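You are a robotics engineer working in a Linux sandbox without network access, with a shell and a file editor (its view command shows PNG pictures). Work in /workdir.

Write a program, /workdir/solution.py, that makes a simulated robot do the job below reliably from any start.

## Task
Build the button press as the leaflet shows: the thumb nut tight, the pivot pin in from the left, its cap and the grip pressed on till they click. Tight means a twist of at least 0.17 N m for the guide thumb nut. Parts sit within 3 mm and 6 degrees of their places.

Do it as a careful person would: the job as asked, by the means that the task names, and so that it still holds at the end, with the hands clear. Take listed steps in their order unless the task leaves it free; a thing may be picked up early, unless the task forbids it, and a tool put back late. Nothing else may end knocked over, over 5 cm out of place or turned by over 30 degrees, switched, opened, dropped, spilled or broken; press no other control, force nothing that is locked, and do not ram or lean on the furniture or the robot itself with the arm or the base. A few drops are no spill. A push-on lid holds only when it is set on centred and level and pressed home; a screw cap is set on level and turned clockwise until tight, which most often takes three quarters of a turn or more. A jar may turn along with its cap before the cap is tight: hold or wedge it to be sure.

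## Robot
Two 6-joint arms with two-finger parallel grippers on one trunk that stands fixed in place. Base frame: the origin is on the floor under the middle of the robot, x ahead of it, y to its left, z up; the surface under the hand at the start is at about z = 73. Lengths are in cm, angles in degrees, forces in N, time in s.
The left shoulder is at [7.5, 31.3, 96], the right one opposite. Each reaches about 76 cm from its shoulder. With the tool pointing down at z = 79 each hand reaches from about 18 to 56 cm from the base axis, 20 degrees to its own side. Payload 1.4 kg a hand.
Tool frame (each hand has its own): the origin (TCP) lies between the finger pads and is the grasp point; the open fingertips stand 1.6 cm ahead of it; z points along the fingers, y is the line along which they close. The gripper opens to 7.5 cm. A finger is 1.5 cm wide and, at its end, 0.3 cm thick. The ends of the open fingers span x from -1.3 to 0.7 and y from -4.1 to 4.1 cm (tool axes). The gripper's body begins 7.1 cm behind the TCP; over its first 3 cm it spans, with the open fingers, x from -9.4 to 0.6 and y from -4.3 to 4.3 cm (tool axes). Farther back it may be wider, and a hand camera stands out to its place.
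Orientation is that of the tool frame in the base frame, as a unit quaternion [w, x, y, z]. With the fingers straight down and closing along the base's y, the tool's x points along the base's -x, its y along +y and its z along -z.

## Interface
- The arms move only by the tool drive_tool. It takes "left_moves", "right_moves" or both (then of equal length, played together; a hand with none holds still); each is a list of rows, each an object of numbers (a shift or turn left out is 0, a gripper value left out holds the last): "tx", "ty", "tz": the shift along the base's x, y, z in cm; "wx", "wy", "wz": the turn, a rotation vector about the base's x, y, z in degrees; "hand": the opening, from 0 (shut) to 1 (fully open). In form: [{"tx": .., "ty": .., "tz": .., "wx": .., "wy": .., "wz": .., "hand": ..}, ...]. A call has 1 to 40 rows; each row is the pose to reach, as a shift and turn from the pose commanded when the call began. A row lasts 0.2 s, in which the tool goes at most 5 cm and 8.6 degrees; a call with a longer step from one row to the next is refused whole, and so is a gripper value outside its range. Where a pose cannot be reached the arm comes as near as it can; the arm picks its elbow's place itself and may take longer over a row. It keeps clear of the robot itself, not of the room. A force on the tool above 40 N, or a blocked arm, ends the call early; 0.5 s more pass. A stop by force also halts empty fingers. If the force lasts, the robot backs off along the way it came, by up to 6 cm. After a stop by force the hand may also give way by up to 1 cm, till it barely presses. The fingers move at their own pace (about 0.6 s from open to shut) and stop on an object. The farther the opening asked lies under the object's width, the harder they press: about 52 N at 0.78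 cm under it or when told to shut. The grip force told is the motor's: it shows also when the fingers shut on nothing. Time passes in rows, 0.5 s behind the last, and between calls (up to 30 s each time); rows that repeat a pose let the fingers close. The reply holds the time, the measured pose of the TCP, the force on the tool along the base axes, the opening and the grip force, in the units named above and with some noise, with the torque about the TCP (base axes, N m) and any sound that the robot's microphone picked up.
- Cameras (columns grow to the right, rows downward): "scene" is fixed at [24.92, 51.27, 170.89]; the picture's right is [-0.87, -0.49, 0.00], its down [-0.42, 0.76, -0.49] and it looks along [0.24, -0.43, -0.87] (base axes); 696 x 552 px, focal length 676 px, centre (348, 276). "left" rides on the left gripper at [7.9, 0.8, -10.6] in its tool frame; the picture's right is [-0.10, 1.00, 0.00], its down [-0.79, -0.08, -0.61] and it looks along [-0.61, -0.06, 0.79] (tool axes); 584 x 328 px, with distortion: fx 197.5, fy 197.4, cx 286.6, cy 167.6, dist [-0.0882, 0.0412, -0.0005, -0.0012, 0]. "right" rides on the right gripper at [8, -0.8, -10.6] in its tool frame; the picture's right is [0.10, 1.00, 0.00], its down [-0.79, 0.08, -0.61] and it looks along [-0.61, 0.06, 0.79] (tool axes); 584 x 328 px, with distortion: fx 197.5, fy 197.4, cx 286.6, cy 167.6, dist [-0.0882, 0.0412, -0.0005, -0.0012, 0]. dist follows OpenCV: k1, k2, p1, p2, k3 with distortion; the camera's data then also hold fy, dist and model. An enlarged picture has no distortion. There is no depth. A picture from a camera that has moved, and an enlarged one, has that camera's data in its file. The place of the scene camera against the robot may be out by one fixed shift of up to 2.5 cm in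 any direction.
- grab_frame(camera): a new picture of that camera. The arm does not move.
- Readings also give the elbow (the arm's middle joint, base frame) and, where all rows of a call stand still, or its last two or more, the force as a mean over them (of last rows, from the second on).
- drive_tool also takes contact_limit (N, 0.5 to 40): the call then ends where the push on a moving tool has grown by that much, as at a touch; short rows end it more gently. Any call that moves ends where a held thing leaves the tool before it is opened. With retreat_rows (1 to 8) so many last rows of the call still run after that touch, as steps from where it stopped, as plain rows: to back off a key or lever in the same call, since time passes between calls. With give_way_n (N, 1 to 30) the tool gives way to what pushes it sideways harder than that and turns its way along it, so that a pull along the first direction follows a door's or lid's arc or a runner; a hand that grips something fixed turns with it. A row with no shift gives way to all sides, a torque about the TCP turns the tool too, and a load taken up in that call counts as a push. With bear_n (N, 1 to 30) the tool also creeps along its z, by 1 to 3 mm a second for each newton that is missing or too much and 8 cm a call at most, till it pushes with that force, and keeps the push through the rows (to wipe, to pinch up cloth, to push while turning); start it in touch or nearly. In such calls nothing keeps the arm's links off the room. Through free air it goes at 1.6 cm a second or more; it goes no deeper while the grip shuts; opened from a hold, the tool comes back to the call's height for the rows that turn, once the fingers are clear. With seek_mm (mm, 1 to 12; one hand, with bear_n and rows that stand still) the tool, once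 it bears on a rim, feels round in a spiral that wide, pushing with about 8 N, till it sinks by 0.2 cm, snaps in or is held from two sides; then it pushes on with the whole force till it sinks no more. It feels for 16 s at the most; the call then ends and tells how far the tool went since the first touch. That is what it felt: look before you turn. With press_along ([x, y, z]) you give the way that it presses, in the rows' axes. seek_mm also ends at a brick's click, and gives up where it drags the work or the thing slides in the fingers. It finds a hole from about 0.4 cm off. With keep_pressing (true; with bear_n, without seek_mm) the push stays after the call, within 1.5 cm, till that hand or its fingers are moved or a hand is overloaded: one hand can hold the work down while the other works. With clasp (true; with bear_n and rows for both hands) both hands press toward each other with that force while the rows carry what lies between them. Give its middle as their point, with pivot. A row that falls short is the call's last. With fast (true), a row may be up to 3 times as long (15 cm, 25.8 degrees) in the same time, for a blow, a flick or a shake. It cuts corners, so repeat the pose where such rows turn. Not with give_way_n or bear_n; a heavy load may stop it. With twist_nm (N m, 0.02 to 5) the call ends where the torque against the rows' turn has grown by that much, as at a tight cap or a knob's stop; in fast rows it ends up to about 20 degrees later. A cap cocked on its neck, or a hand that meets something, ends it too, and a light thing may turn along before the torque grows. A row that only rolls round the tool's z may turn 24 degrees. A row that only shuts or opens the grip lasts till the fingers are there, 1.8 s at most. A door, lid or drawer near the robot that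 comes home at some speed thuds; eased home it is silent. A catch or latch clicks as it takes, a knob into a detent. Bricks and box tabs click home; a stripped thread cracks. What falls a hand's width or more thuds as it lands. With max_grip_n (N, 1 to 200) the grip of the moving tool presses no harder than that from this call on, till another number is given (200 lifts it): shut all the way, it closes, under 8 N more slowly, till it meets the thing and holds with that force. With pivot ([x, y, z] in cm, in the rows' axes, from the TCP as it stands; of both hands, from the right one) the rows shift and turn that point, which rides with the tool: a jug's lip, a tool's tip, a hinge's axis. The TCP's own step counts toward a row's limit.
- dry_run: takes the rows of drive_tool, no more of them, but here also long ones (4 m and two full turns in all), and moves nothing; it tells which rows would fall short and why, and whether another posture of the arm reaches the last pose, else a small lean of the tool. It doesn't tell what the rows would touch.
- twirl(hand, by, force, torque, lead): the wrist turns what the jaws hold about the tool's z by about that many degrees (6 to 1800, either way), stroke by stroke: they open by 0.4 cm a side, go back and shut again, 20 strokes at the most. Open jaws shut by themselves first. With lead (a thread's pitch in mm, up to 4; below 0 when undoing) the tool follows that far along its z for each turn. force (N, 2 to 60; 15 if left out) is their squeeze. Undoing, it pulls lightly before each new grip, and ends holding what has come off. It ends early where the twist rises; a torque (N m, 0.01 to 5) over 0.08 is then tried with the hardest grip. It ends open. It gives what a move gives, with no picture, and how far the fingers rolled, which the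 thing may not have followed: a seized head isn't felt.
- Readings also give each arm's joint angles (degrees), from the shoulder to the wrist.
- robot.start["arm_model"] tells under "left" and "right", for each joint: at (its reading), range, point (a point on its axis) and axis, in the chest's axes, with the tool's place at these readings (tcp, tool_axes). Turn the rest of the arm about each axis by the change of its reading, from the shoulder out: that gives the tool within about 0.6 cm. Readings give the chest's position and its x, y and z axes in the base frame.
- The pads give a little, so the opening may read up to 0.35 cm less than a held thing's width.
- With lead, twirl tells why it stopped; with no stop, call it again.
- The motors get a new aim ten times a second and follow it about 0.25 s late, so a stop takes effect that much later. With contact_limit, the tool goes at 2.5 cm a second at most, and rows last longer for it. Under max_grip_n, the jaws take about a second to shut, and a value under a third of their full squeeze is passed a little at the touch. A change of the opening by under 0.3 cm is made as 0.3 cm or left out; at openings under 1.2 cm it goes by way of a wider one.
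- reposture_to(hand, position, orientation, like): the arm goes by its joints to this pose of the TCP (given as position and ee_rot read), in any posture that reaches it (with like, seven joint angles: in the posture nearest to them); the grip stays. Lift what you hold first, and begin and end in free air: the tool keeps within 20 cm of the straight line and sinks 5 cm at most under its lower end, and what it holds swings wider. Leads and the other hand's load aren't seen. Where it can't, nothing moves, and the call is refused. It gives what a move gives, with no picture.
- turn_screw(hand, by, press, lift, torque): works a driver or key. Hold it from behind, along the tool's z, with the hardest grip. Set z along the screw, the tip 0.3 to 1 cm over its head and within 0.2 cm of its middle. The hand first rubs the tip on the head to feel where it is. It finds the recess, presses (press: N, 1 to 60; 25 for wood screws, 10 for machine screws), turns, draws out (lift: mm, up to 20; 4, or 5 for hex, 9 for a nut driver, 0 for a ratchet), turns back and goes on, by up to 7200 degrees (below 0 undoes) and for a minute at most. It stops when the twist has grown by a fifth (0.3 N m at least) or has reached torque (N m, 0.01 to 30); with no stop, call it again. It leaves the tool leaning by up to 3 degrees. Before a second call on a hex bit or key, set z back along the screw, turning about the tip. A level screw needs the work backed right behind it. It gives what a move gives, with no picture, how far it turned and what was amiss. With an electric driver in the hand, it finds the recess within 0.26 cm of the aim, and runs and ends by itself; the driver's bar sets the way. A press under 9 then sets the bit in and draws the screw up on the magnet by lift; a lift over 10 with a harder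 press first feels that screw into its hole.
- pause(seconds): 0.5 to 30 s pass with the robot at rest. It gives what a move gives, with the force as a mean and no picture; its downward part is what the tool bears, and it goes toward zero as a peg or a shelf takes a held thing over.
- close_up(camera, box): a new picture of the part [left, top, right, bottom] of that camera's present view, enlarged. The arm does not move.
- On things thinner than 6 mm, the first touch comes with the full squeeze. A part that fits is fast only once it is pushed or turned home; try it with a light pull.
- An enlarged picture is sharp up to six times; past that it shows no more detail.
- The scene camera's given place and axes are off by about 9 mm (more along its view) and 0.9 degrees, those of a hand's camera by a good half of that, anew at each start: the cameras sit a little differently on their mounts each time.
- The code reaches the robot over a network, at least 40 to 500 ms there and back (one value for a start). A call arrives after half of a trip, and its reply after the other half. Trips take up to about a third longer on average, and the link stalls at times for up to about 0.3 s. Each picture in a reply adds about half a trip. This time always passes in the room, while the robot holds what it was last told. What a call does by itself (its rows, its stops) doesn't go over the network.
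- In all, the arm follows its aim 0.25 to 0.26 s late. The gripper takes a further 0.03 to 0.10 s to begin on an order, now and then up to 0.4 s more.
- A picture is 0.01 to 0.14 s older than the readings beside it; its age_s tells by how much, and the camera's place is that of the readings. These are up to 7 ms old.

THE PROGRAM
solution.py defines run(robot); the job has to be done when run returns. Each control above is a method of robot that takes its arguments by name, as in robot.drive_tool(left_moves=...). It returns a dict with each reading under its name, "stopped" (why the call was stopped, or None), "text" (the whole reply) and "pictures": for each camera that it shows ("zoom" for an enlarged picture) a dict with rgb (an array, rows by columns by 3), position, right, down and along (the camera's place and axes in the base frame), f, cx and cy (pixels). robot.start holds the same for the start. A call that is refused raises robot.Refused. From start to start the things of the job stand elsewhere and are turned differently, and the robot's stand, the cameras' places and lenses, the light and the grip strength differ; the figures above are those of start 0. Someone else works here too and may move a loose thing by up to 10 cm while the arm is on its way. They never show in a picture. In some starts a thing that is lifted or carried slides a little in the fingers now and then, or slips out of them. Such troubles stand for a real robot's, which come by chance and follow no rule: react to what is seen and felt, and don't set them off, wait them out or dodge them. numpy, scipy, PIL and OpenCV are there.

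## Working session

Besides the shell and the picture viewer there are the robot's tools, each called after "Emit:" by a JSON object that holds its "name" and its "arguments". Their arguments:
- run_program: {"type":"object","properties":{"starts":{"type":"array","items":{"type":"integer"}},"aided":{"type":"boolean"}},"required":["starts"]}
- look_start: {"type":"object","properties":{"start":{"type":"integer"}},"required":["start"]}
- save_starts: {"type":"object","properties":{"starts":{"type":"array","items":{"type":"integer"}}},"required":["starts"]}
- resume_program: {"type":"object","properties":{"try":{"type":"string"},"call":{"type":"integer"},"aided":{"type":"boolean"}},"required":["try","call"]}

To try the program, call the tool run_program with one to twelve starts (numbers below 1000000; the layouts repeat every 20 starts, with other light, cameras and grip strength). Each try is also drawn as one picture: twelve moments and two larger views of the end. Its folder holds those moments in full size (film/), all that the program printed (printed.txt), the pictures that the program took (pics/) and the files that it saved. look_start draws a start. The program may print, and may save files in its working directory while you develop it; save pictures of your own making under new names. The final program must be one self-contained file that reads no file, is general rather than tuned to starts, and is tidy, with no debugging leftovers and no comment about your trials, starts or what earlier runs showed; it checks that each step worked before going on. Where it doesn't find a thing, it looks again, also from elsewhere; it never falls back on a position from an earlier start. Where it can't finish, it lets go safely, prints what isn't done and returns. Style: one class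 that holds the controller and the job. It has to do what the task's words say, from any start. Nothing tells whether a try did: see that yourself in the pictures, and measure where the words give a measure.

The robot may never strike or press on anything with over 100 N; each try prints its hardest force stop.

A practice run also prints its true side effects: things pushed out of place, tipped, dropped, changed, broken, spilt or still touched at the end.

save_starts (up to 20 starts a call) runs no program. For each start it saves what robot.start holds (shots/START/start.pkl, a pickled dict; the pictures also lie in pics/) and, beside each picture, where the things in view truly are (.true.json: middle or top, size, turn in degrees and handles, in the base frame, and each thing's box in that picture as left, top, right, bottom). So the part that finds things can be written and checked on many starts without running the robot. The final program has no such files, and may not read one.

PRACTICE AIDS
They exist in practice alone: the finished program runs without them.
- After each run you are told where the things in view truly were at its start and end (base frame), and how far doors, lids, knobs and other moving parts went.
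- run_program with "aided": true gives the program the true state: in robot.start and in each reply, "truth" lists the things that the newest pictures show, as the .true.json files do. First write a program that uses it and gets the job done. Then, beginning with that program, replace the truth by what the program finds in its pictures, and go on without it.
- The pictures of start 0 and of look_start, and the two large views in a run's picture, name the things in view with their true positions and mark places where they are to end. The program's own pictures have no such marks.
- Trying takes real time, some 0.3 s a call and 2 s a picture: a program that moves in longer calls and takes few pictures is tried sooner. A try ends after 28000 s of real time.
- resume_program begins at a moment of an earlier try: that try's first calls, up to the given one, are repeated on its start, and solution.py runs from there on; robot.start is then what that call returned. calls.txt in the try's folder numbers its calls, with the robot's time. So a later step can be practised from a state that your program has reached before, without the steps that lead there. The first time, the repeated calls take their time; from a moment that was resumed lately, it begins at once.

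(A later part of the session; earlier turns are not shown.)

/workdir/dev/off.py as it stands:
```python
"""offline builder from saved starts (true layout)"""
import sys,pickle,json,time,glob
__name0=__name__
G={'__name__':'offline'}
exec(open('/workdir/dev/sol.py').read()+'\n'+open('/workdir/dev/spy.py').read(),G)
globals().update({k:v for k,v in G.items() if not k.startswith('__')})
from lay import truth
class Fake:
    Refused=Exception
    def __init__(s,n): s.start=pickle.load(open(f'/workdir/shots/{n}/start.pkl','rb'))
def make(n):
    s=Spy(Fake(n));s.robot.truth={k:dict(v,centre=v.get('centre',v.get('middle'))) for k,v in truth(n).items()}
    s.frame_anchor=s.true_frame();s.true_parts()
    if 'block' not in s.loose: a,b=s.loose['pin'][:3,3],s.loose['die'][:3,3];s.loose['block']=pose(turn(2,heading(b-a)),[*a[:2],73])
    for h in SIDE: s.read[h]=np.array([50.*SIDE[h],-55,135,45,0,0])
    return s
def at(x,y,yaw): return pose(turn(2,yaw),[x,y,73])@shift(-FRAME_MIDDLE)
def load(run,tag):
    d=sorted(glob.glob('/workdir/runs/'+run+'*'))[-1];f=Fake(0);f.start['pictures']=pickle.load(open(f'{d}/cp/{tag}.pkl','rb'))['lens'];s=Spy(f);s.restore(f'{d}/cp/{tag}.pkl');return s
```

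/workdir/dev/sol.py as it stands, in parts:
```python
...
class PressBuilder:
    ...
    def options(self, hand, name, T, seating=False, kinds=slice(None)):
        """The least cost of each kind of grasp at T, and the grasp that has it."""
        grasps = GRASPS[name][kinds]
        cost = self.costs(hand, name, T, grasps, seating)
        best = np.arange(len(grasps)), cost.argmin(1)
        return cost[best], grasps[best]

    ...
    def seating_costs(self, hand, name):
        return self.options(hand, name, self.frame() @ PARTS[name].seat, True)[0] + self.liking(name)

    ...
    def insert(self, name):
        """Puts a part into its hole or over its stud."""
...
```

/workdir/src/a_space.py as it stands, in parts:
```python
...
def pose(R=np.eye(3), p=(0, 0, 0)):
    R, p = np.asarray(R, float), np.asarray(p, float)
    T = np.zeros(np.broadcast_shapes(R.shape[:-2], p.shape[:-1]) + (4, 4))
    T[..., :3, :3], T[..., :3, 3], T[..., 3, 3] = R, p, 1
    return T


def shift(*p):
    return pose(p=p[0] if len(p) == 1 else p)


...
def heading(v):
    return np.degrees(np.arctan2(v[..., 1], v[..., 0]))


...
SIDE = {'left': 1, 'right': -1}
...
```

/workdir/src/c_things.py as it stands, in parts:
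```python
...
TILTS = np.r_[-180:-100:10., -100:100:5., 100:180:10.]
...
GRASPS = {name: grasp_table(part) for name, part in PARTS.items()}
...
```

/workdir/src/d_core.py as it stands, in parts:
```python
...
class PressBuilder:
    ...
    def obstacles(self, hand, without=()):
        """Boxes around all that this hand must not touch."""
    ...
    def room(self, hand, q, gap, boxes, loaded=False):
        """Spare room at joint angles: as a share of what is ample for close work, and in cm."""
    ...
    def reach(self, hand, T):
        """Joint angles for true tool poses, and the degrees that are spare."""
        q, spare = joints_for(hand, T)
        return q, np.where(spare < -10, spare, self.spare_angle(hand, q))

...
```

Emit:
{"name": "run_program", "arguments": {"starts": [61,64,66,67,69,71,73,74,77,79], "aided": true}}

```text
start 61: the program ran to its end; ended at 429 s after 256 calls; force stops 0; side effects: none; picture: runs/045_start61/film.png
truly, at the start (base frame, cm): press frame middle [51.7, -5.7, 85.1], turned -13.0 degrees; lower die middle [53.2, 13.9, 76.4], turned -87.0 degrees; guide bush middle [45.1, 13.9, 74.8], turned -98.0 degrees; return spring middle [61.7, 10.2, 74.2], turned 133.0 degrees; press ram middle [41.1, 29.5, 78.0], turned -163.0 degrees; press lever middle [35.7, -30.1, 74.0], turned 11.0 degrees; pivot pin middle [53.0, 19.4, 77.0], turned -87.0 degrees; edge guide middle [73.7, -26.5, 74.1], turned -77.0 degrees; pivot cap middle [52.7, -29.3, 73.8], turned 89.0 degrees; lever grip middle [46.2, -32.4, 74.4], turned 27.0 degrees; guide thumb nut middle [61.5, -23.9, 73.9], turned -149.0 degrees; pink coat button middle [61.2, 53.2, 74.2], turned 146.0 degrees; blue coat button middle [61.3,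 57.5, 74.2], turned -82.0 degrees
truly, at the end (base frame, cm): press frame middle [48.0, -5.7, 85.1], turned -76.0 degrees; lower die middle [43.5, -5.1, 78.9], turned -95.0 degrees; guide bush middle [45.1, 13.9, 74.8], turned -98.0 degrees; return spring middle [61.7, 10.2, 74.2], turned 133.0 degrees; press ram middle [41.1, 29.5, 78.0], turned -163.0 degrees; press lever middle [35.7, -30.1, 74.0], turned 11.0 degrees; pivot pin middle [52.2, 18.5, 77.0], turned -91.0 degrees; edge guide middle [73.7, -26.5, 74.1], turned -77.0 degrees; pivot cap middle [52.7, -29.3, 73.8], turned 89.0 degrees; lever grip middle [46.2, -32.4, 74.4], turned 27.0 degrees; guide thumb nut middle [61.5, -23.9, 73.9], turned -149.0 degrees
Trying again, as there is no way to take the guide
Trying again, as there is no way to take the guide
Trying again, as there is no way to take the guide
Trying again, as there is no way to take the guide
Trying again, as there is no way to take the guide
Stopped, as there is no way to take the guide
Not done: guide, nut, bush, spring, ram, lever, pin, cap, grip

start 64: the program ran to its end; ended at 415 s after 297 calls; force stops 0; side effects: none; picture: runs/045_start64/film.png
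truly, at the start (base frame, cm): press frame middle [52.7, -7.7, 85.1], turned 168.0 degrees; lower die middle [55.6, 12.5, 76.4], turned -73.0 degrees; guide bush middle [37.9, 23.2, 74.8], turned -123.0 degrees; return spring middle [35.0, 4.1, 74.2], turned -68.0 degrees; press ram middle [67.5, 24.3, 78.0], turned -103.0 degrees; press lever middle [36.9, -27.3, 74.0], turned 2.0 degrees; pivot pin middle [53.9, 17.8, 77.0], turned -73.0 degrees; edge guide middle [72.0, -46.7, 74.1], turned 36.0 degrees; pivot cap middle [54.9, -26.8, 73.8], turned 25.0 degrees; lever grip middle [58.3, -35.4, 74.4], turned -27.0 degrees; guide thumb nut middle [45.7, -26.8, 73.9], turned -115.0 degrees
truly, at the end (base frame, cm): press frame middle [45.4, -8.1, 85.1], turned -86.0 degrees; lower die middle [41.1, -6.6, 78.9], turned 76.0 degrees; guide bush middle [37.9, 23.2, 74.8], turned -123.0 degrees; return spring middle [49.8, 38.0, 74.2], turned 15.0 degrees; press ram middle [67.5, 24.3, 78.0], turned -103.0 degrees; press lever middle [41.1, -54.5, 74.0], turned 168.0 degrees; pivot pin middle [53.5, 18.4, 77.0], turned -77.0 degrees; edge guide middle [72.0, -46.7, 74.1], turned 36.0 degrees; pivot cap middle [54.9, -26.8, 73.8], turned 25.0 degrees; lever grip middle [58.3, -35.4, 74.4], turned -27.0 degrees; guide thumb nut middle [45.7, -26.8, 73.9], turned -115.0 degrees
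Trying again, as there is no way to take the guide
Trying again, as there is no way to take the guide
Trying again, as there is no way to take the guide
Trying again, as there is no way to take the guide
Trying again, as there is no way to take the guide
Stopped, as there is no way to take the guide
Not done: guide, nut, bush, spring, ram, lever, pin, cap, grip

start 66: the program ran to its end; ended at 1644 s after 1021 calls; force stops 0; side effects: none; picture: runs/045_start66/film.png
truly, at the start (base frame, cm): press frame middle [59.2, -26.2, 85.1], turned -12.0 degrees; lower die middle [55.7, 4.3, 76.4], turned -79.0 degrees; guide bush middle [41.4, 5.5, 74.8], turned 66.0 degrees; return spring middle [28.6, -5.5, 74.2], turned 37.0 degrees; press ram middle [46.2, 13.4, 78.0], turned 60.0 degrees; press lever middle [35.6, -31.1, 74.0], turned 3.0 degrees; pivot pin middle [54.7, 9.7, 77.0], turned -79.0 degrees; edge guide middle [66.3, -48.2, 74.1], turned -58.0 degrees; pivot cap middle [41.0, -17.9, 73.8], turned -30.0 degrees; lever grip middle [37.1, -48.1, 74.4], turned -71.0 degrees; guide thumb nut middle [52.3, -43.8, 73.9], turned 140.0 degrees; pink coat button middle [56.2, 43.2, 74.2], turned 146.0 degrees; blue coat button middle [56.3, 47.5, 74.2], turned -82.0 degrees; black coat button middle [60.5, 43.1, 74.2], turned 12.0 degrees; teal coat button middle [60.3, 47.4, 74.2], turned -28.0 degrees; shallow button tray middle [60.5, 47.5, 73.8], turned -90.0 degrees
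truly, at the end (base frame, cm): press frame middle [46.5, -13.6, 85.1], turned -91.0 degrees; lower die middle [42.3, -11.7, 78.9], turned -128.0 degrees; guide bush middle [42.2, -11.8, 89.5], turned 14.0 degrees; return spring middle [42.1, -11.8, 92.5], turned -9.0 degrees; press ram middle [42.2, -11.8, 89.7], turned 34.0 degrees; press lever middle [40.3, -12.0, 95.7], turned -89.0 degrees; pivot pin middle [47.8, -11.7, 95.7], turned -1.0 degrees; edge guide middle [42.1, -18.0, 79.8], turned -91.0 degrees; pivot cap middle [47.8, -14.7, 95.7], turned 178.0 degrees; lever grip middle [31.3, -12.1, 95.6], turned -91.0 degrees; guide thumb nut middle [42.1, -18.3, 80.2], turned 174.0 degrees
The press is built.

start 67: the program ran to its end; ended at 2291 s after 1611 calls; force stops 0; side effects: none; picture: runs/045_start67/film.png
truly, at the start (base frame, cm): press frame middle [62.1, -14.6, 85.1], turned -94.0 degrees; lower die middle [44.4, 2.3, 76.4], turned -109.0 degrees; guide bush middle [41.7, 24.5, 74.8], turned 120.0 degrees; return spring middle [43.9, -10.9, 74.2], turned -163.0 degrees; press ram middle [55.9, 24.8, 78.0], turned 96.0 degrees; press lever middle [43.7, -34.9, 74.0], turned 4.0 degrees; pivot pin middle [46.3, 7.5, 77.0], turned -109.0 degrees; edge guide middle [67.7, -38.6, 74.1], turned -23.0 degrees; pivot cap middle [45.4, -21.1, 73.8], turned 81.0 degrees; lever grip middle [55.1, -44.2, 74.4], turned 36.0 degrees; guide thumb nut middle [54.9, -32.3, 73.9], turned -132.0 degrees; die block middle [46.3, 7.5, 74.6], turned -109.0 degrees
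truly, at the end (base frame, cm): press frame middle [62.1, -14.6, 85.1], turned -94.0 degrees; lower die middle [44.4, 2.3, 76.4], turned -109.0 degrees; guide bush middle [41.7, 24.5, 74.8], turned 120.0 degrees; return spring middle [43.9, -10.9, 74.2], turned -163.0 degrees; press ram middle [55.9, 24.8, 78.0], turned 96.0 degrees; press lever middle [43.7, -34.9, 74.0], turned 4.0 degrees; pivot pin middle [46.3, 7.5, 77.0], turned -109.0 degrees; edge guide middle [67.7, -38.6, 74.1], turned -23.0 degrees; pivot cap middle [45.4, -21.1, 73.8], turned 81.0 degrees; lever grip middle [55.1, -44.2, 74.4], turned 36.0 degrees; guide thumb nut middle [54.9, -32.3, 73.9], turned -132.0 degrees
Trying again, as the spring is nowhere to be seen
Trying again, as the spring is nowhere to be seen
Trying again, as the spring is nowhere to be seen
Trying again, as the spring is nowhere to be seen
Trying again, as the spring is nowhere to be seen
Stopped, as the spring is nowhere to be seen
Not done: die, guide, nut, bush, spring, ram, lever, pin, cap, grip

start 69: the program ran to its end; ended at 1861 s after 980 calls; force stops 0; side effects: none; picture: runs/045_start69/film.png
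truly, at the start (base frame, cm): press frame middle [62.0, -15.2, 85.1], turned -19.0 degrees; lower die middle [51.5, 6.7, 76.4], turned -73.0 degrees; guide bush middle [36.7, 31.6, 74.8], turned -108.0 degrees; return spring middle [37.0, 15.2, 74.2], turned -69.0 degrees; press ram middle [32.7, 25.1, 78.0], turned -40.0 degrees; press lever middle [37.0, -31.6, 74.0], turned -13.0 degrees; pivot pin middle [49.8, 12.0, 77.0], turned -73.0 degrees; edge guide middle [61.1, -42.3, 74.1], turned -95.0 degrees; pivot cap middle [44.8, -9.8, 73.8], turned 96.0 degrees; lever grip middle [53.1, -51.1, 74.4], turned 3.0 degrees; guide thumb nut middle [56.3, -33.6, 73.9], turned 155.0 degrees; die block middle [49.8, 12.0, 74.6], turned -73.0 degrees; torn waist middle [39.0, -81.0, 74.7], turned -90.0 degrees
truly, at the end (base frame, cm): press frame middle [46.6, -11.2, 85.1], turned -87.0 degrees; lower die middle [42.2, -9.7, 78.9], turned 81.0 degrees; guide bush middle [36.7, 31.6, 74.8], turned -108.0 degrees; return spring middle [37.0, 15.2, 74.2], turned -69.0 degrees; press ram middle [32.7, 25.1, 78.0], turned -40.0 degrees; press lever middle [32.0, -38.7, 74.0], turned -14.0 degrees; pivot pin middle [49.6, 11.9, 77.0], turned -74.0 degrees; edge guide middle [61.1, -42.3, 74.1], turned -95.0 degrees; pivot cap middle [53.6, 37.6, 73.8], turned 158.0 degrees; lever grip middle [53.1, -51.1, 74.4], turned 3.0 degrees; guide thumb nut middle [56.3, -33.6, 73.9], turned 155.0 degrees
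Trying again, as there is no way to take the guide
Trying again, as there is no way to take the guide
Trying again, as there is no way to take the guide
Trying again, as there is no way to take the guide
Trying again, as there is no way to take the guide
Stopped, as there is no way to take the guide
Not done: guide, nut, bush, spring, ram, lever, pin, cap, grip

start 71: the program ran to its end; ended at 1665 s after 1135 calls; force stops 0; side effects: none; picture: runs/045_start71/film.png
truly, at the start (base frame, cm): press frame middle [65.4, -14.0, 85.1], turned -92.0 degrees; lower die middle [55.7, 18.9, 76.4], turned -104.0 degrees; guide bush middle [38.1, 18.3, 74.8], turned -114.0 degrees; return spring middle [42.3, -9.7, 74.2], turned -27.0 degrees; press ram middle [62.5, 28.8, 78.0], turned -42.0 degrees; press lever middle [32.5, -24.1, 74.0], turned -6.0 degrees; pivot pin middle [57.1, 24.2, 77.0], turned -104.0 degrees; edge guide middle [53.4, 7.2, 74.1], turned -171.0 degrees; pivot cap middle [37.0, -14.0, 73.8], turned 0.0 degrees; lever grip middle [59.0, -41.0, 74.4], turned 118.0 degrees; guide thumb nut middle [48.3, -20.8, 73.9], turned -177.0 degrees; torn waist middle [39.0, -76.0, 74.7], turned -90.0 degrees; pink coat button middle [61.2, 58.2, 74.2], turned 146.0 degrees
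truly, at the end (base frame, cm): press frame middle [48.1, -11.0, 85.1], turned -85.0 degrees; lower die middle [43.7, -9.6, 78.9], turned -145.0 degrees; guide bush middle [43.7, -9.5, 89.5], turned -151.0 degrees; return spring middle [43.7, -9.5, 92.5], turned 40.0 degrees; press ram middle [43.6, -9.5, 89.7], turned -86.0 degrees; press lever middle [41.7, -10.0, 95.7], turned -83.0 degrees; pivot pin middle [49.2, -9.0, 95.7], turned 5.0 degrees; edge guide middle [44.2, -15.9, 79.8], turned -85.0 degrees; pivot cap middle [49.5, -11.9, 95.7], turned 5.0 degrees; lever grip middle [32.8, -11.0, 95.6], turned -84.0 degrees; guide thumb nut middle [44.3, -16.2, 80.2], turned -136.0 degrees
The press is built.

start 73: the program ran to its end; ended at 1724 s after 808 calls; force stops 0; side effects: none; picture: runs/045_start73/film.png
truly, at the start (base frame, cm): press frame middle [66.9, -31.0, 85.1], turned -81.0 degrees; lower die middle [51.6, 8.4, 76.4], turned -67.0 degrees; guide bush middle [36.2, 33.5, 74.8], turned -135.0 degrees; return spring middle [37.9, 28.0, 74.2], turned -30.0 degrees; press ram middle [44.1, 28.5, 78.0], turned 171.0 degrees; press lever middle [38.0, -26.7, 74.0], turned -1.0 degrees; pivot pin middle [49.5, 13.5, 77.0], turned -67.0 degrees; edge guide middle [38.3, -5.3, 74.1], turned -66.0 degrees; pivot cap middle [43.6, -33.0, 73.8], turned 122.0 degrees; lever grip middle [44.2, -42.3, 74.4], turned 168.0 degrees; guide thumb nut middle [29.7, -38.6, 73.9], turned 57.0 degrees; pink coat button middle [56.2, 53.2, 74.2], turned 146.0 degrees; blue coat button middle [56.3, 57.5, 74.2], turned -82.0 degrees; black coat button middle [60.5, 53.1, 74.2], turned 12.0 degrees; die block middle [49.5, 13.5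, 74.6], turned -67.0 degrees; teal coat button middle [60.3, 57.4, 74.2], turned -28.0 degrees
truly, at the end (base frame, cm): press frame middle [47.8, -10.7, 85.1], turned -82.0 degrees; lower die middle [43.3, -9.5, 78.9], turned 86.0 degrees; guide bush middle [36.2, 33.5, 74.8], turned -135.0 degrees; return spring middle [37.9, 28.0, 74.2], turned -30.0 degrees; press ram middle [44.1, 28.5, 78.0], turned 171.0 degrees; press lever middle [41.9, -54.8, 74.0], turned -51.0 degrees; pivot pin middle [49.1, 13.1, 77.0], turned -71.0 degrees; edge guide middle [62.4, 36.9, 73.4], turned 132.0 degrees; pivot cap middle [36.2, -43.0, 73.8], turned -154.0 degrees; lever grip middle [39.8, 7.2, 74.4], turned -135.0 degrees; guide thumb nut middle [29.7, -38.6, 73.9], turned 57.0 degrees
Trying again, as the guide could not be taken
Trying again, as the guide slipped out of the left hand
Trying again, as there is no way to take the guide
Trying again, as there is no way to take the guide
Trying again, as the guide slipped out of the left hand
Stopped, as there is no way to take the guide
Not done: guide, nut, bush, spring, ram, lever, pin, cap, grip

start 74: the program ran to its end; ended at 1464 s after 858 calls; force stops 0; side effects: none; picture: runs/045_start74/film.png
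truly, at the start (base frame, cm): press frame middle [39.9, -15.8, 85.1], turned 90.0 degrees; lower die middle [56.9, 1.6, 76.4], turned -69.0 degrees; guide bush middle [30.8, 3.9, 74.8], turned 50.0 degrees; return spring middle [58.7, -20.1, 74.2], turned -87.0 degrees; press ram middle [46.0, 15.4, 78.0], turned 76.0 degrees; press lever middle [32.2, -38.7, 74.0], turned -23.0 degrees; pivot pin middle [54.9, 6.8, 77.0], turned -69.0 degrees; edge guide middle [42.8, -52.5, 74.1], turned 37.0 degrees; pivot cap middle [44.7, -32.0, 73.8], turned 20.0 degrees; lever grip middle [58.6, -60.3, 74.4], turned 104.0 degrees; guide thumb nut middle [61.8, -33.5, 73.9], turned 48.0 degrees; die block middle [54.9, 6.8, 74.6], turned -69.0 degrees
truly, at the end (base frame, cm): press frame middle [46.7, -15.6, 85.1], turned -90.0 degrees; lower die middle [42.4, -13.8, 78.9], turned -99.0 degrees; guide bush middle [30.8, 3.9, 74.8], turned 50.0 degrees; return spring middle [39.3, 5.9, 74.2], turned -52.0 degrees; press ram middle [46.0, 15.4, 78.0], turned 76.0 degrees; press lever middle [32.2, -38.7, 74.0], turned -23.0 degrees; pivot pin middle [54.7, 6.7, 77.0], turned -70.0 degrees; edge guide middle [42.3, -20.1, 79.8], turned -91.0 degrees; pivot cap middle [54.8, -42.0, 73.8], turned 7.0 degrees; lever grip middle [58.6, -60.3, 74.4], turned 104.0 degrees; guide thumb nut middle [46.9, -28.1, 74.1], turned 50.0 degrees
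Trying again, as the nut slipped out of the right hand
Trying again, as there is no way to take the nut
Trying again, as the nut is nowhere to be seen
Trying again, as there is no way to take the nut
Trying again, as the nut is nowhere to be seen
Stopped, as there is no way to take the nut
Not done: nut, bush, spring, ram, lever, pin, cap, grip

start 77: the program ran to its end; ended at 1894 s after 1147 calls; force stops 0; side effects: none; picture: runs/045_start77/film.png
truly, at the start (base frame, cm): press frame middle [46.9, -14.5, 85.1], turned 179.0 degrees; lower die middle [50.1, 7.4, 76.4], turned -98.0 degrees; guide bush middle [29.4, -17.5, 74.8], turned -23.0 degrees; return spring middle [58.7, -0.2, 74.2], turned -152.0 degrees; press ram middle [43.1, 24.6, 78.0], turned 123.0 degrees; press lever middle [30.1, -39.1, 74.0], turned -28.0 degrees; pivot pin middle [50.9, 12.9, 77.0], turned -98.0 degrees; edge guide middle [42.3, -54.4, 74.1], turned -64.0 degrees; pivot cap middle [32.9, -23.1, 73.8], turned 143.0 degrees; lever grip middle [53.5, -41.7, 74.4], turned 109.0 degrees; guide thumb nut middle [45.8, -47.0, 73.9], turned -127.0 degrees; pink coat button middle [56.2, 48.2, 74.2], turned 146.0 degrees; blue coat button middle [56.3, 52.5, 74.2], turned -82.0 degrees; black coat button middle [60.5, 48.1, 74.2], turned 12.0 degrees; teal coat button middle [60.3, 52.4, 74.2], turned -28.0 degrees; shallow button tray middle [60.5, 52.5, 73.8], turned -90.0 degrees
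truly, at the end (base frame, cm): press frame middle [48.3, -10.5, 85.1], turned -87.0 degrees; lower die middle [44.0, -9.0, 78.9], turned 14.0 degrees; guide bush middle [43.9, -8.9, 89.5], turned -71.0 degrees; return spring middle [43.9, -8.9, 92.5], turned -137.0 degrees; press ram middle [43.9, -8.9, 89.7], turned 86.0 degrees; press lever middle [42.0, -9.2, 95.7], turned -86.0 degrees; pivot pin middle [49.5, -8.6, 95.7], turned 3.0 degrees; edge guide middle [44.2, -15.3, 79.8], turned -87.0 degrees; pivot cap middle [49.7, -11.6, 95.7], turned 3.0 degrees; lever grip middle [33.0, -9.8, 95.6], turned -108.0 degrees; guide thumb nut middle [44.3, -15.6, 80.2], turned -79.0 degrees
Trying again, as the pin sticks
The press is built.

start 79: the program ran to its end; ended at 438 s after 265 calls; force stops 0; side effects: none; picture: runs/045_start79/film.png
truly, at the start (base frame, cm): press frame middle [41.7, -12.4, 85.1], turned 168.0 degrees; lower die middle [61.4, 9.6, 76.4], turned -81.0 degrees; guide bush middle [39.7, 4.0, 74.8], turned -93.0 degrees; return spring middle [34.8, 3.8, 74.2], turned 170.0 degrees; press ram middle [40.5, 27.2, 78.0], turned -113.0 degrees; press lever middle [41.2, -38.8, 74.0], turned 21.0 degrees; pivot pin middle [60.5, 15.0, 77.0], turned -81.0 degrees; edge guide middle [69.0, -23.4, 74.1], turned -55.0 degrees; pivot cap middle [51.3, -32.2, 73.8], turned -121.0 degrees; lever grip middle [53.2, -45.6, 74.4], turned 103.0 degrees; guide thumb nut middle [59.7, -33.7, 73.9], turned 80.0 degrees; pink coat button middle [61.2, 48.2, 74.2], turned 146.0 degrees; blue coat button middle [61.3, 52.5, 74.2], turned -82.0 degrees
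truly, at the end (base frame, cm): press frame middle [47.9, -11.0, 85.1], turned -83.0 degrees; lower die middle [43.5, -9.8, 78.9], turned 27.0 degrees; guide bush middle [39.7, 4.0, 74.8], turned -93.0 degrees; return spring middle [34.8, 3.8, 74.2], turned 170.0 degrees; press ram middle [40.5, 27.2, 78.0], turned -113.0 degrees; press lever middle [41.2, -38.8, 74.0], turned 21.0 degrees; pivot pin middle [60.3, 15.2, 77.0], turned -82.0 degrees; edge guide middle [69.0, -23.4, 74.1], turned -55.0 degrees; pivot cap middle [51.3, -32.2, 73.8], turned -121.0 degrees; lever grip middle [53.2, -45.6, 74.4], turned 103.0 degrees; guide thumb nut middle [59.7, -33.7, 73.9], turned 80.0 degrees
Trying again, as there is no way to take the guide
Trying again, as there is no way to take the guide
Trying again, as there is no way to take the guide
Trying again, as there is no way to take the guide
Trying again, as there is no way to take the guide
Stopped, as there is no way to take the guide
Not done: guide, nut, bush, spring, ram, lever, pin, cap, grip
```

```bash
cd /workdir/dev; export OMP_NUM_THREADS=1 OPENBLAS_NUM_THREADS=1; ls ../runs/045_start{61,64,69,79,73,74}/cp | grep -v "^$" | tr '\n' ' '; cat > /tmp/t2.py <<'EOF'
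import sys,glob,os;sys.path.insert(0,'/workdir/dev')
from off import *
for r in (61,64,69,79):
    tag=sorted(os.path.basename(f)[:-4] for f in glob.glob(f'/workdir/runs/045_start{r}/cp/fail_plan*'))[0]
    s=load(f'045_start{r}',tag);T=s.loose['guide'];print(r,T[:3,3],heading(T[:3,0]),[ (round(b.pose[0,3]-b.half[0]),round(b.pose[1,3])) for b in s.fixtures])
    for h in SIDE:
        g=GRASPS['guide'][:,0];tools=T@g;q,sp=s.reach(h,tools);q2,sp2=s.reach(h,tools@shift(0,0,-4))
        ok=np.minimum(sp,sp2)>-5
        if ok.any():
            sh=s.room(h,q[ok],6.4,s.obstacles(h,['guide','arm']))[0];sh2=s.room(h,q[ok],6.4,s.obstacles(h,['guide','arm'])[:1])[0]
            print(h,np.c_[np.repeat(TILTS,2)[ok],np.tile([0,180],len(TILTS))[ok],sp[ok],sp2[ok],sh,sh2][::2].round(1).tolist()[:14])
        print(h,s.options(h,'guide',T)[0].min(),s.seating_costs(h,'guide').min())
EOF
python /tmp/t2.py
```

```text
../runs/045_start61/cp: die.pkl fail_plan_201.pkl fail_plan_212.pkl fail_plan_223.pkl fail_plan_234.pkl fail_plan_245.pkl fail_plan_256.pkl home.pkl ready.pkl ../runs/045_start64/cp: die.pkl fail_plan_252.pkl fail_plan_261.pkl fail_plan_270.pkl fail_plan_279.pkl fail_plan_288.pkl fail_plan_297.pkl home.pkl ready.pkl ../runs/045_start69/cp: die.pkl fail_plan_259.pkl fail_plan_322.pkl fail_plan_621.pkl fail_plan_684.pkl fail_plan_901.pkl fail_plan_978.pkl home.pkl ready.pkl ../runs/045_start73/cp: die.pkl fail_plan_673.pkl fail_plan_708.pkl fail_plan_807.pkl fail_travel_623.pkl fail_travel_794.pkl home.pkl ready.pkl ../runs/045_start74/cp: die.pkl fail_plan_418.pkl fail_plan_633.pkl fail_plan_857.pkl fail_travel_383.pkl guide.pkl home.pkl ready.pkl ../runs/045_start79/cp: die.pkl fail_plan_215.pkl fail_plan_225.pkl fail_plan_235.pkl fail_plan_245.pkl fail_plan_255.pkl fail_plan_265.pkl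 home.pkl ready.pkl 61 [ 71.53 -30.28  73.02] -80.49146247785444 [(73, -82), (73, -76), (73, -70), (82, -64), (92, -28), (86, -22), (84, -16), (74, -10), (72, -4), (72, 2), (78, 8), (78, 14), (78, 20), (77, 26), (77, 32), (78, 38)]
left inf inf
right inf 0.08340279500878806
64 [ 72.83 -47.03  72.55] 35.14405015570244 [(80, -16), (78, -10), (78, -4), (79, 2), (79, 8), (79, 14), (79, 20), (79, 26), (80, 32), (80, 38), (80, 44), (64, 50), (64, 56), (64, 62), (64, 68), (64, 74), (64, 80)]
left inf inf
right [[75.0, 0.0, -0.2, 7.6, -6.3, -6.3], [85.0, 0.0, 0.7, 8.2, -8.8, -8.8]]
right inf 0.08199030594067311Traceback (most recent call last):
  File "/tmp/t2.py", line 5, in <module>
    s=load(f'045_start{r}',tag);T=s.loose['guide'];print(r,T[:3,3],heading(T[:3,0]),[ (round(b.pose[0,3]-b.half[0]),round(b.pose[1,3])) for b in s.fixtures])
                                  ~~~~~~~^^^^^^^^^
KeyError: 'guide'
```

View /workdir/runs/045_start61/film.png

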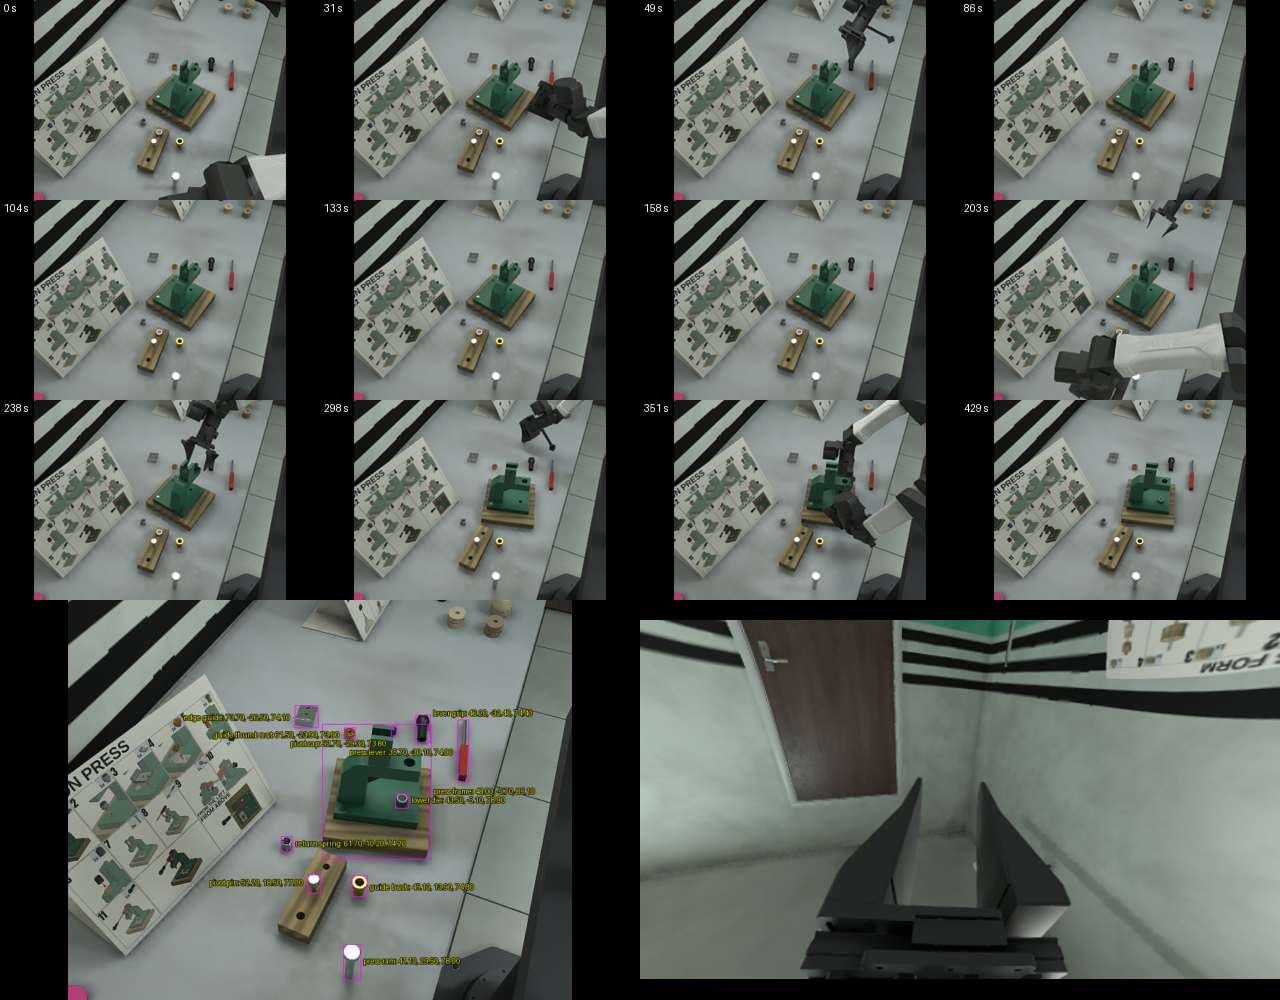

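```bash
cd /workdir; for s in 61 69 73 74; do echo == $s; grep "TROUBLE\|DONE\|END\|  ! \|survey\|plan\|take \|refute\|forget\|lay_down\|inspect" runs/045_start$s/log.txt | grep -v twist | cut -c1-210 | awk 'NR<=60' | tail -n +1 | head -$([ $s = 61 ] && echo 12 || echo 44); done
```

```text
== 61
[#90 t=207 real=480 cpu=97] inspect_loose ['cap'] None
[#90 t=207 real=480 cpu=97] survey 55 pics; sought ['die', 'guide', 'nut', 'bush', 'spring', 'ram', 'lever', 'pin', 'cap', 'grip', 'block'] errors {'block': 2.6, 'die': 2.6, 'pin': 2.7, 'lever': 3.0, 'ram': 2.3
[#105 t=221 real=505 cpu=102] survey 12 pics; sought [] errors {'block': 2.6, 'die': 2.6, 'pin': 2.7, 'lever': 2.9, 'ram': 2.3, 'grip': 3.4, 'guide': 4.3, 'nut': 3.8, 'bush': 2.2, 'spring': 3.0, 'cap': 3.7} fra
[#130 t=261 real=546 cpu=108] survey 12 pics; sought [] errors {'block': 2.7, 'die': 2.7, 'pin': 2.7, 'lever': 3.0, 'ram': 2.4, 'grip': 3.5, 'guide': 4.5, 'nut': 3.9, 'bush': 2.3, 'spring': 3.3, 'cap': 3.7} fra
[#130 t=261 real=546 cpu=109] plan die right 45 [ 51. -49.]
[#141 t=289 real=558 cpu=109] take right die True gap 2.26 [41. 62. 64. 11. -0. -1.]
[#147 t=304 real=570 cpu=110] plan die right 35 None
[#158 t=320 real=579 cpu=110] take right die True gap 2.26 [-39.  57.  82.  39.  34. -97.]
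[#189 t=366 real=625 cpu=115] DONE die (array([0.08, 0.03, 5.9 ]), 0, -95.0)
[#201 t=374 real=645 cpu=119] survey 11 pics; sought [] errors {'block': 2.4, 'pin': 2.4, 'lever': 2.8, 'ram': 2.1, 'grip': 3.2, 'guide': 4.1, 'nut': 3.5, 'bush': 1.9, 'spring': 2.8, 'cap': 3.7} frame [ 47.05  
[#201 t=374 real=649 cpu=120] CHECKPOINT fail_plan_201 call 201
[#201 t=374 real=649 cpu=120] CHECKPOINT fail_plan_201 call 201
== 69
[#78 t=187 real=506 cpu=109] inspect_loose ['guide'] None
[#78 t=187 real=506 cpu=109] survey 47 pics; sought ['die', 'guide', 'nut', 'bush', 'spring', 'ram', 'lever', 'pin', 'cap', 'grip', 'block'] errors {'guide': 80.5} frame [ 62.36 -15.06 -18.58] ([62.0, -15.2], -
[#93 t=194 real=529 cpu=113] survey 13 pics; sought [] errors {'guide': 81.9} frame [ 62.35 -15.05 -18.57] ([62.0, -15.2], -19.0, 0)
[#93 t=194 real=532 cpu=115] plan lever right 0 [ 40.49 -44.55]
[#95 t=207 real=536 cpu=115] forget ['lever'] None
[#95 t=207 real=536 cpu=115] take right lever False gap 3.61 [ -6.  25. 123.  33.   1. -97.]
[#112 t=226 real=571 cpu=125] inspect_loose ['lever'] None
[#112 t=226 real=571 cpu=125] survey 15 pics; sought ['lever'] errors {'guide': 81.9} frame [ 62.35 -15.04 -18.56] ([62.0, -15.2], -19.0, 0)
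[#112 t=226 real=572 cpu=125] plan cap left 30 [54. 38.]
[#125 t=245 real=583 cpu=126] take left cap True gap 1.9 [-45.  58.  72.  21.  -3.  -5.]
[#146 t=266 real=615 cpu=130] survey 13 pics; sought [] errors {'guide': 81.9} frame [ 62.35 -15.04 -18.56] ([62.0, -15.2], -19.0, 0)
[#174 t=305 real=660 cpu=136] survey 13 pics; sought [] errors {'guide': 81.9} frame [ 46.89 -11.01 -86.77] ([46.6, -11.2], -87.0, 0)
[#174 t=305 real=661 cpu=136] plan die right 35 [ 45. -37.]
[#186 t=332 real=672 cpu=137] take right die True gap 2.27 [39. 59. 65. 24.  1.  1.]
[#193 t=351 real=684 cpu=138] plan die right 35 None
[#203 t=364 real=693 cpu=139] take right die True gap 2.27 [  7.  62.  72.  66. -30.  56.]
[#245 t=418 real=749 cpu=143] DONE die (array([ 0.02, -0.07,  5.9 ]), 0, 81.0)
[#259 t=434 real=769 cpu=148] survey 12 pics; sought [] errors {'guide': 82.9} frame [ 46.89 -10.92 -86.79] ([46.6, -11.2], -87.0, 0)
[#259 t=434 real=771 cpu=149] refute ['guide'] None
[#259 t=434 real=771 cpu=149] CHECKPOINT fail_plan_259 call 259
[#259 t=434 real=771 cpu=149] CHECKPOINT fail_plan_259 call 259
[#259 t=434 real=771 cpu=149] TROUBLE guide there is no way to take the guide
[#259 t=434 real=771 cpu=149] recover [Trouble('there is no way to take the guide')] None
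[#296 t=484 real=844 cpu=178] refute ['guide'] None
[#296 t=484 real=844 cpu=178] inspect_loose ['guide'] None
[#314 t=506 real=876 cpu=191] refute ['guide'] None
[#314 t=506 real=876 cpu=191] inspect_loose ['guide'] None
[#322 t=525 real=894 cpu=196] inspect_loose ['guide'] None
[#322 t=525 real=894 cpu=196] survey 58 pics; sought ['guide'] errors {} frame [ 46.89 -10.92 -86.79] ([46.6, -11.2], -87.0, 0)
[#322 t=525 real=896 cpu=197] refute ['guide'] None
[#322 t=525 real=896 cpu=197] CHECKPOINT fail_plan_322 call 322
[#322 t=525 real=896 cpu=197] CHECKPOINT fail_plan_322 call 322
[#322 t=525 real=896 cpu=197] TROUBLE guide there is no way to take the guide
[#322 t=525 real=896 cpu=197] recover [Trouble('there is no way to take the guide')] None
[#361 t=574 real=969 cpu=222] refute ['guide'] None
[#361 t=574 real=969 cpu=222] inspect_loose ['guide'] None
[#385 t=601 real=1014 cpu=240] refute ['guide'] None
[#385 t=601 real=1014 cpu=240] inspect_loose ['guide'] None
[#481 t=723 real=1178 cpu=316] refute ['guide'] None
[#481 t=723 real=1178 cpu=316] inspect_loose ['guide'] None
[#509 t=825 real=1373 cpu=409] refute ['guide'] None
[#509 t=825 real=1373 cpu=409] inspect_loose ['guide'] None
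[#536 t=936 real=1604 cpu=509] refute ['guide'] None
[#536 t=936 real=1604 cpu=509] inspect_loose ['guide'] None
== 73
[#76 t=142 real=291 cpu=55] inspect_loose ['spring'] None
[#78 t=146 real=294 cpu=55] inspect_loose ['bush'] None
[#80 t=149 real=298 cpu=55] inspect_loose ['ram'] None
[#80 t=149 real=298 cpu=55] survey 46 pics; sought ['die', 'guide', 'nut', 'bush', 'spring', 'ram', 'lever', 'pin', 'cap', 'grip', 'block'] errors {'ram': 2.0, 'bush': 1.9, 'spring': 1.8} frame [ 66.58 -30.27 -
[#92 t=156 real=326 cpu=60] survey 10 pics; sought [] errors {'ram': 2.0, 'bush': 1.9, 'spring': 1.8} frame [ 66.58 -30.27 -80.5 ] ([66.9, -31.0], -81.0, 0)
[#92 t=156 real=333 cpu=62] plan lever right 0 [ 47.86 -50.17]
[#100 t=179 real=345 cpu=62] take right lever True gap 1.59 [ 18.  33. 117.  32.   0.  71.]
[#117 t=198 real=388 cpu=67] survey 10 pics; sought [] errors {'ram': 2.0, 'bush': 1.9, 'spring': 1.8} frame [ 66.58 -30.27 -80.5 ] ([66.9, -31.0], -81.0, 0)
[#117 t=198 real=389 cpu=67] plan grip right 85 [41.28  5.23]
[#128 t=222 real=401 cpu=68] take right grip True gap 2.11 [-25.  42.  99.  40.  -0. -87.]
[#145 t=243 real=439 cpu=72] survey 10 pics; sought [] errors {'ram': 2.0, 'bush': 1.9, 'spring': 1.8} frame [ 66.58 -30.27 -80.5 ] ([66.9, -31.0], -81.0, 0)
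[#145 t=243 real=440 cpu=73] plan guide left 0 [51.06 34.65]
[#155 t=268 real=452 cpu=73] take left guide True gap 4.37 [-49.  60.  66.  55.  -0. -17.]
[#172 t=289 real=484 cpu=78] survey 10 pics; sought [] errors {'ram': 2.0, 'bush': 1.9, 'spring': 1.8} frame [ 66.58 -30.27 -80.5 ] ([66.9, -31.0], -81.0, 0)
[#172 t=289 real=485 cpu=78] plan cap right 0 [ 36. -43.]
[#183 t=312 real=494 cpu=79] take right cap True gap 1.87 [-10.  37. 107.  36.  -0. -89.]
[#200 t=329 real=522 cpu=83] survey 10 pics; sought [] errors {'ram': 2.0, 'bush': 1.9, 'spring': 1.8} frame [ 66.58 -30.27 -80.5 ] ([66.9, -31.0], -81.0, 0)
[#223 t=366 real=556 cpu=87] survey 9 pics; sought [] errors {'ram': 2.0, 'bush': 1.9, 'spring': 1.8} frame [ 54.77 -28.79 -76.91] ([55.2, -29.4], -78.0, 0)
[#243 t=398 real=587 cpu=91] survey 9 pics; sought [] errors {'ram': 2.0, 'bush': 1.9, 'spring': 1.8} frame [ 53.31 -27.9  -76.54] ([53.7, -28.5], -77.0, 0)
   ! #249 drive_tool stopped in row 7 (right hand): the arm was blocked; the commanded pose is now the measured one ['stopped in row 7 (right hand): the arm was blocked; the commanded pose is now the measured o
[#263 t=429 real=621 cpu=96] survey 10 pics; sought [] errors {'ram': 2.0, 'bush': 1.9, 'spring': 1.8} frame [ 50.04 -18.04 -77.48] ([50.5, -18.6], -78.0, 0)
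[#287 t=468 real=659 cpu=101] survey 10 pics; sought [] errors {'ram': 2.0, 'bush': 1.9, 'spring': 1.8} frame [ 47.28 -10.08 -81.2 ] ([47.8, -10.7], -82.0, 0)
[#287 t=468 real=660 cpu=101] plan die right 40 [ 51. -37.]
[#296 t=492 real=671 cpu=102] take right die True gap 2.26 [41. 57. 71. 15. -1. -1.]
[#302 t=508 real=683 cpu=103] plan die right 35 None
[#317 t=529 real=695 cpu=103] take right die True gap 2.26 [  9.  66.  65.  64. -34.  72.]
[#348 t=574 real=740 cpu=108] DONE die (array([-0.06, -0.04,  5.9 ]), 0, 86.0)
[#358 t=589 real=756 cpu=111] survey 8 pics; sought [] errors {'ram': 2.0, 'bush': 1.9, 'spring': 1.8} frame [ 47.13 -10.11 -80.8 ] ([47.8, -10.7], -82.0, 0)
[#358 t=589 real=758 cpu=112] plan guide left 0 [50.94 35.35]
[#358 t=589 real=758 cpu=112] plan guide left 0 [50.94 35.35]
[#368 t=611 real=767 cpu=113] take left guide True gap 4.37 [16. 54. 78. 49.  0. 84.]
[#374 t=627 real=782 cpu=114] plan guide left 0 [51.06 37.65]
[#374 t=627 real=782 cpu=114] plan guide left 0 [51.06 37.65]
[#388 t=651 real=796 cpu=116] take left guide True gap 4.34 [ 8. 52. 79. 49.  0. 91.]
[#394 t=668 real=809 cpu=118] forget ['guide'] None
[#394 t=668 real=809 cpu=118] lay_down ['left'] None
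[#429 t=796 real=1025 cpu=223] refute ['guide'] None
[#429 t=796 real=1025 cpu=223] inspect_loose ['guide'] None
[#434 t=812 real=1043 cpu=231] inspect_loose ['guide'] None
[#434 t=812 real=1043 cpu=231] survey 36 pics; sought ['guide'] errors {'ram': 2.0, 'bush': 1.9, 'spring': 1.8, 'guide': 2.0} frame [ 47.13 -10.09 -80.79] ([47.8, -10.7], -82.0, 0)
[#434 t=812 real=1044 cpu=232] plan guide left 0 [51.06 37.65]
[#434 t=812 real=1044 cpu=232] plan guide left 0 [51.06 37.65]
[#445 t=830 real=1054 cpu=233] take left guide True gap 4.37 [  9.  56.  74.  52.   0. -44.]
[#451 t=842 real=1065 cpu=234] plan guide left 0 [54.06 28.65]
== 74
[#74 t=174 real=339 cpu=62] inspect_loose ['ram'] None
[#74 t=174 real=339 cpu=62] survey 39 pics; sought ['die', 'guide', 'nut', 'bush', 'spring', 'ram', 'lever', 'pin', 'cap', 'grip', 'block'] errors {'block': 2.4, 'pin': 2.0, 'die': 2.2, 'lever': 1.7, 'grip': 3.
[#86 t=181 real=369 cpu=67] survey 10 pics; sought [] errors {'block': 2.4, 'pin': 2.0, 'die': 2.2, 'lever': 1.7, 'grip': 3.2, 'guide': 2.6, 'nut': 2.5, 'cap': 2.0, 'spring': 2.3, 'ram': 2.3} frame [ 40.2  -14.
[#86 t=181 real=377 cpu=69] plan cap right 20 [ 57. -40.]
[#94 t=206 real=387 cpu=69] take right cap True gap 1.9 [ -1.  36. 110.  15.  -0.   0.]
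[#111 t=223 real=424 cpu=74] survey 10 pics; sought [] errors {'block': 2.4, 'pin': 2.0, 'die': 2.2, 'lever': 1.7, 'grip': 3.1, 'guide': 2.6, 'nut': 2.5, 'spring': 2.3, 'ram': 2.3, 'cap': 2.6} frame [ 40.2  -14
[#111 t=223 real=425 cpu=74] plan spring right 25 [39.  8.]
[#122 t=255 real=441 cpu=75] take right spring True gap 2.16 [13. 60. 66. 30. -2. -3.]
[#138 t=280 real=474 cpu=79] survey 9 pics; sought [] errors {'block': 2.4, 'pin': 2.0, 'die': 2.2, 'lever': 1.7, 'grip': 3.1, 'guide': 2.6, 'nut': 2.5, 'ram': 2.3, 'cap': 2.6, 'spring': 2.0} frame [ 40.2  -14.
[#159 t=317 real=512 cpu=85] survey 10 pics; sought [] errors {'block': 2.4, 'pin': 2.0, 'die': 2.2, 'lever': 1.7, 'grip': 3.1, 'guide': 2.5, 'nut': 2.4, 'ram': 1.9, 'cap': 2.5, 'spring': 1.5} frame [ 45.35 -15
[#180 t=357 real=547 cpu=90] survey 10 pics; sought [] errors {'block': 2.4, 'pin': 2.0, 'die': 2.2, 'lever': 1.7, 'grip': 3.0, 'guide': 2.5, 'nut': 2.3, 'ram': 1.9, 'cap': 2.5} frame [ 50.01 -16.52  74.17] ([4
[#205 t=407 real=592 cpu=95] survey 10 pics; sought [] errors {'block': 2.4, 'pin': 2.0, 'die': 2.2, 'lever': 1.7, 'grip': 3.0, 'guide': 2.5, 'nut': 2.4, 'ram': 1.9, 'cap': 2.5} frame [ 46.93 -15.91 -63.72] ([4
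[#227 t=446 real=632 cpu=100] survey 10 pics; sought [] errors {'block': 2.4, 'pin': 2.0, 'die': 2.2, 'lever': 1.7, 'grip': 3.0, 'guide': 2.5, 'nut': 2.4, 'ram': 1.9, 'cap': 2.5} frame [ 46.97 -13.91 -88.12] ([
[#227 t=446 real=633 cpu=101] plan die right 40 [ 48. -34.]
[#239 t=478 real=646 cpu=102] take right die True gap 2.26 [35. 60. 63. 19. -4. -4.]
[#245 t=494 real=660 cpu=102] plan die right 35 None
[#258 t=514 real=671 cpu=103] take right die True gap 2.26 [-23.  59.  76.  59.  33. -66.]
[#288 t=571 real=719 cpu=107] DONE die (array([-0.05, -0.05,  5.9 ]), 0, -99.0)
[#299 t=579 real=738 cpu=111] survey 10 pics; sought [] errors {'block': 2.4, 'pin': 2.1, 'lever': 1.7, 'grip': 3.1, 'guide': 2.5, 'nut': 2.5, 'ram': 2.1, 'cap': 2.6, 'spring': 1.6} frame [ 46.88 -13.74 -87.96]
[#299 t=579 real=738 cpu=111] plan guide right 20 None
[#307 t=604 real=749 cpu=112] take right guide True gap 4.37 [-20.  63.  66.  63. -17.  58.]
[#360 t=681 real=836 cpu=118] DONE guide (array([ 6.25, -0.15,  6.8 ]), 0, -91.0)
[#371 t=695 real=853 cpu=121] survey 9 pics; sought [] errors {'block': 2.4, 'pin': 2.1, 'lever': 1.6, 'grip': 3.0, 'nut': 2.4, 'ram': 2.0, 'cap': 2.5, 'spring': 1.6} frame [ 46.87 -13.8  -87.94] ([46.7, -15.6]
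[#371 t=695 real=853 cpu=121] plan nut right 35 None
[#382 t=720 real=863 cpu=121] take right nut True gap 2.35 [-1. 56. 75. 15.  1.  1.]
   ! #383 drive_tool stopped in row 8 (right hand): the held thing left the tool; the commanded pose is now the measured one ['stopped in row 8 (right hand): the held thing left the tool; the commanded pose is 
[#383 t=724 real=866 cpu=121] forget ['nut'] None
[#383 t=724 real=866 cpu=121] TROUBLE nut the nut slipped out of the right hand
[#418 t=773 real=931 cpu=140] inspect_loose ['nut'] None
[#418 t=773 real=931 cpu=140] survey 33 pics; sought ['nut'] errors {'block': 2.4, 'pin': 2.1, 'lever': 1.6, 'grip': 3.0, 'ram': 2.0, 'cap': 2.5, 'spring': 1.6, 'nut': 2.0} frame [ 46.87 -13.8  -87.94] ([46.7, 
[#418 t=773 real=937 cpu=144] refute ['nut'] None
[#418 t=773 real=937 cpu=144] CHECKPOINT fail_plan_418 call 418
[#418 t=773 real=937 cpu=144] CHECKPOINT fail_plan_418 call 418
[#418 t=773 real=937 cpu=144] TROUBLE nut there is no way to take the nut
[#418 t=773 real=937 cpu=144] recover [Trouble('there is no way to take the nut')] None
[#633 t=1100 real=1303 cpu=276] inspect_loose ['nut'] None
[#633 t=1100 real=1303 cpu=276] survey 33 pics; sought ['nut'] errors {'block': 2.4, 'pin': 2.1, 'lever': 1.6, 'grip': 3.0, 'ram': 2.0, 'cap': 2.5, 'spring': 1.6, 'nut': 2.0} frame [ 46.87 -13.8  -87.94] ([46.7
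[#633 t=1100 real=1312 cpu=281] refute ['nut'] None
[#633 t=1100 real=1312 cpu=281] CHECKPOINT fail_plan_633 call 633
[#633 t=1100 real=1312 cpu=281] CHECKPOINT fail_plan_633 call 633
[#633 t=1100 real=1312 cpu=281] TROUBLE nut there is no way to take the nut
[#633 t=1100 real=1312 cpu=281] recover [Trouble('there is no way to take the nut')] None
[#819 t=1385 real=1732 cpu=413] refute ['nut'] None
[#819 t=1385 real=1732 cpu=413] inspect_loose ['nut'] None
```

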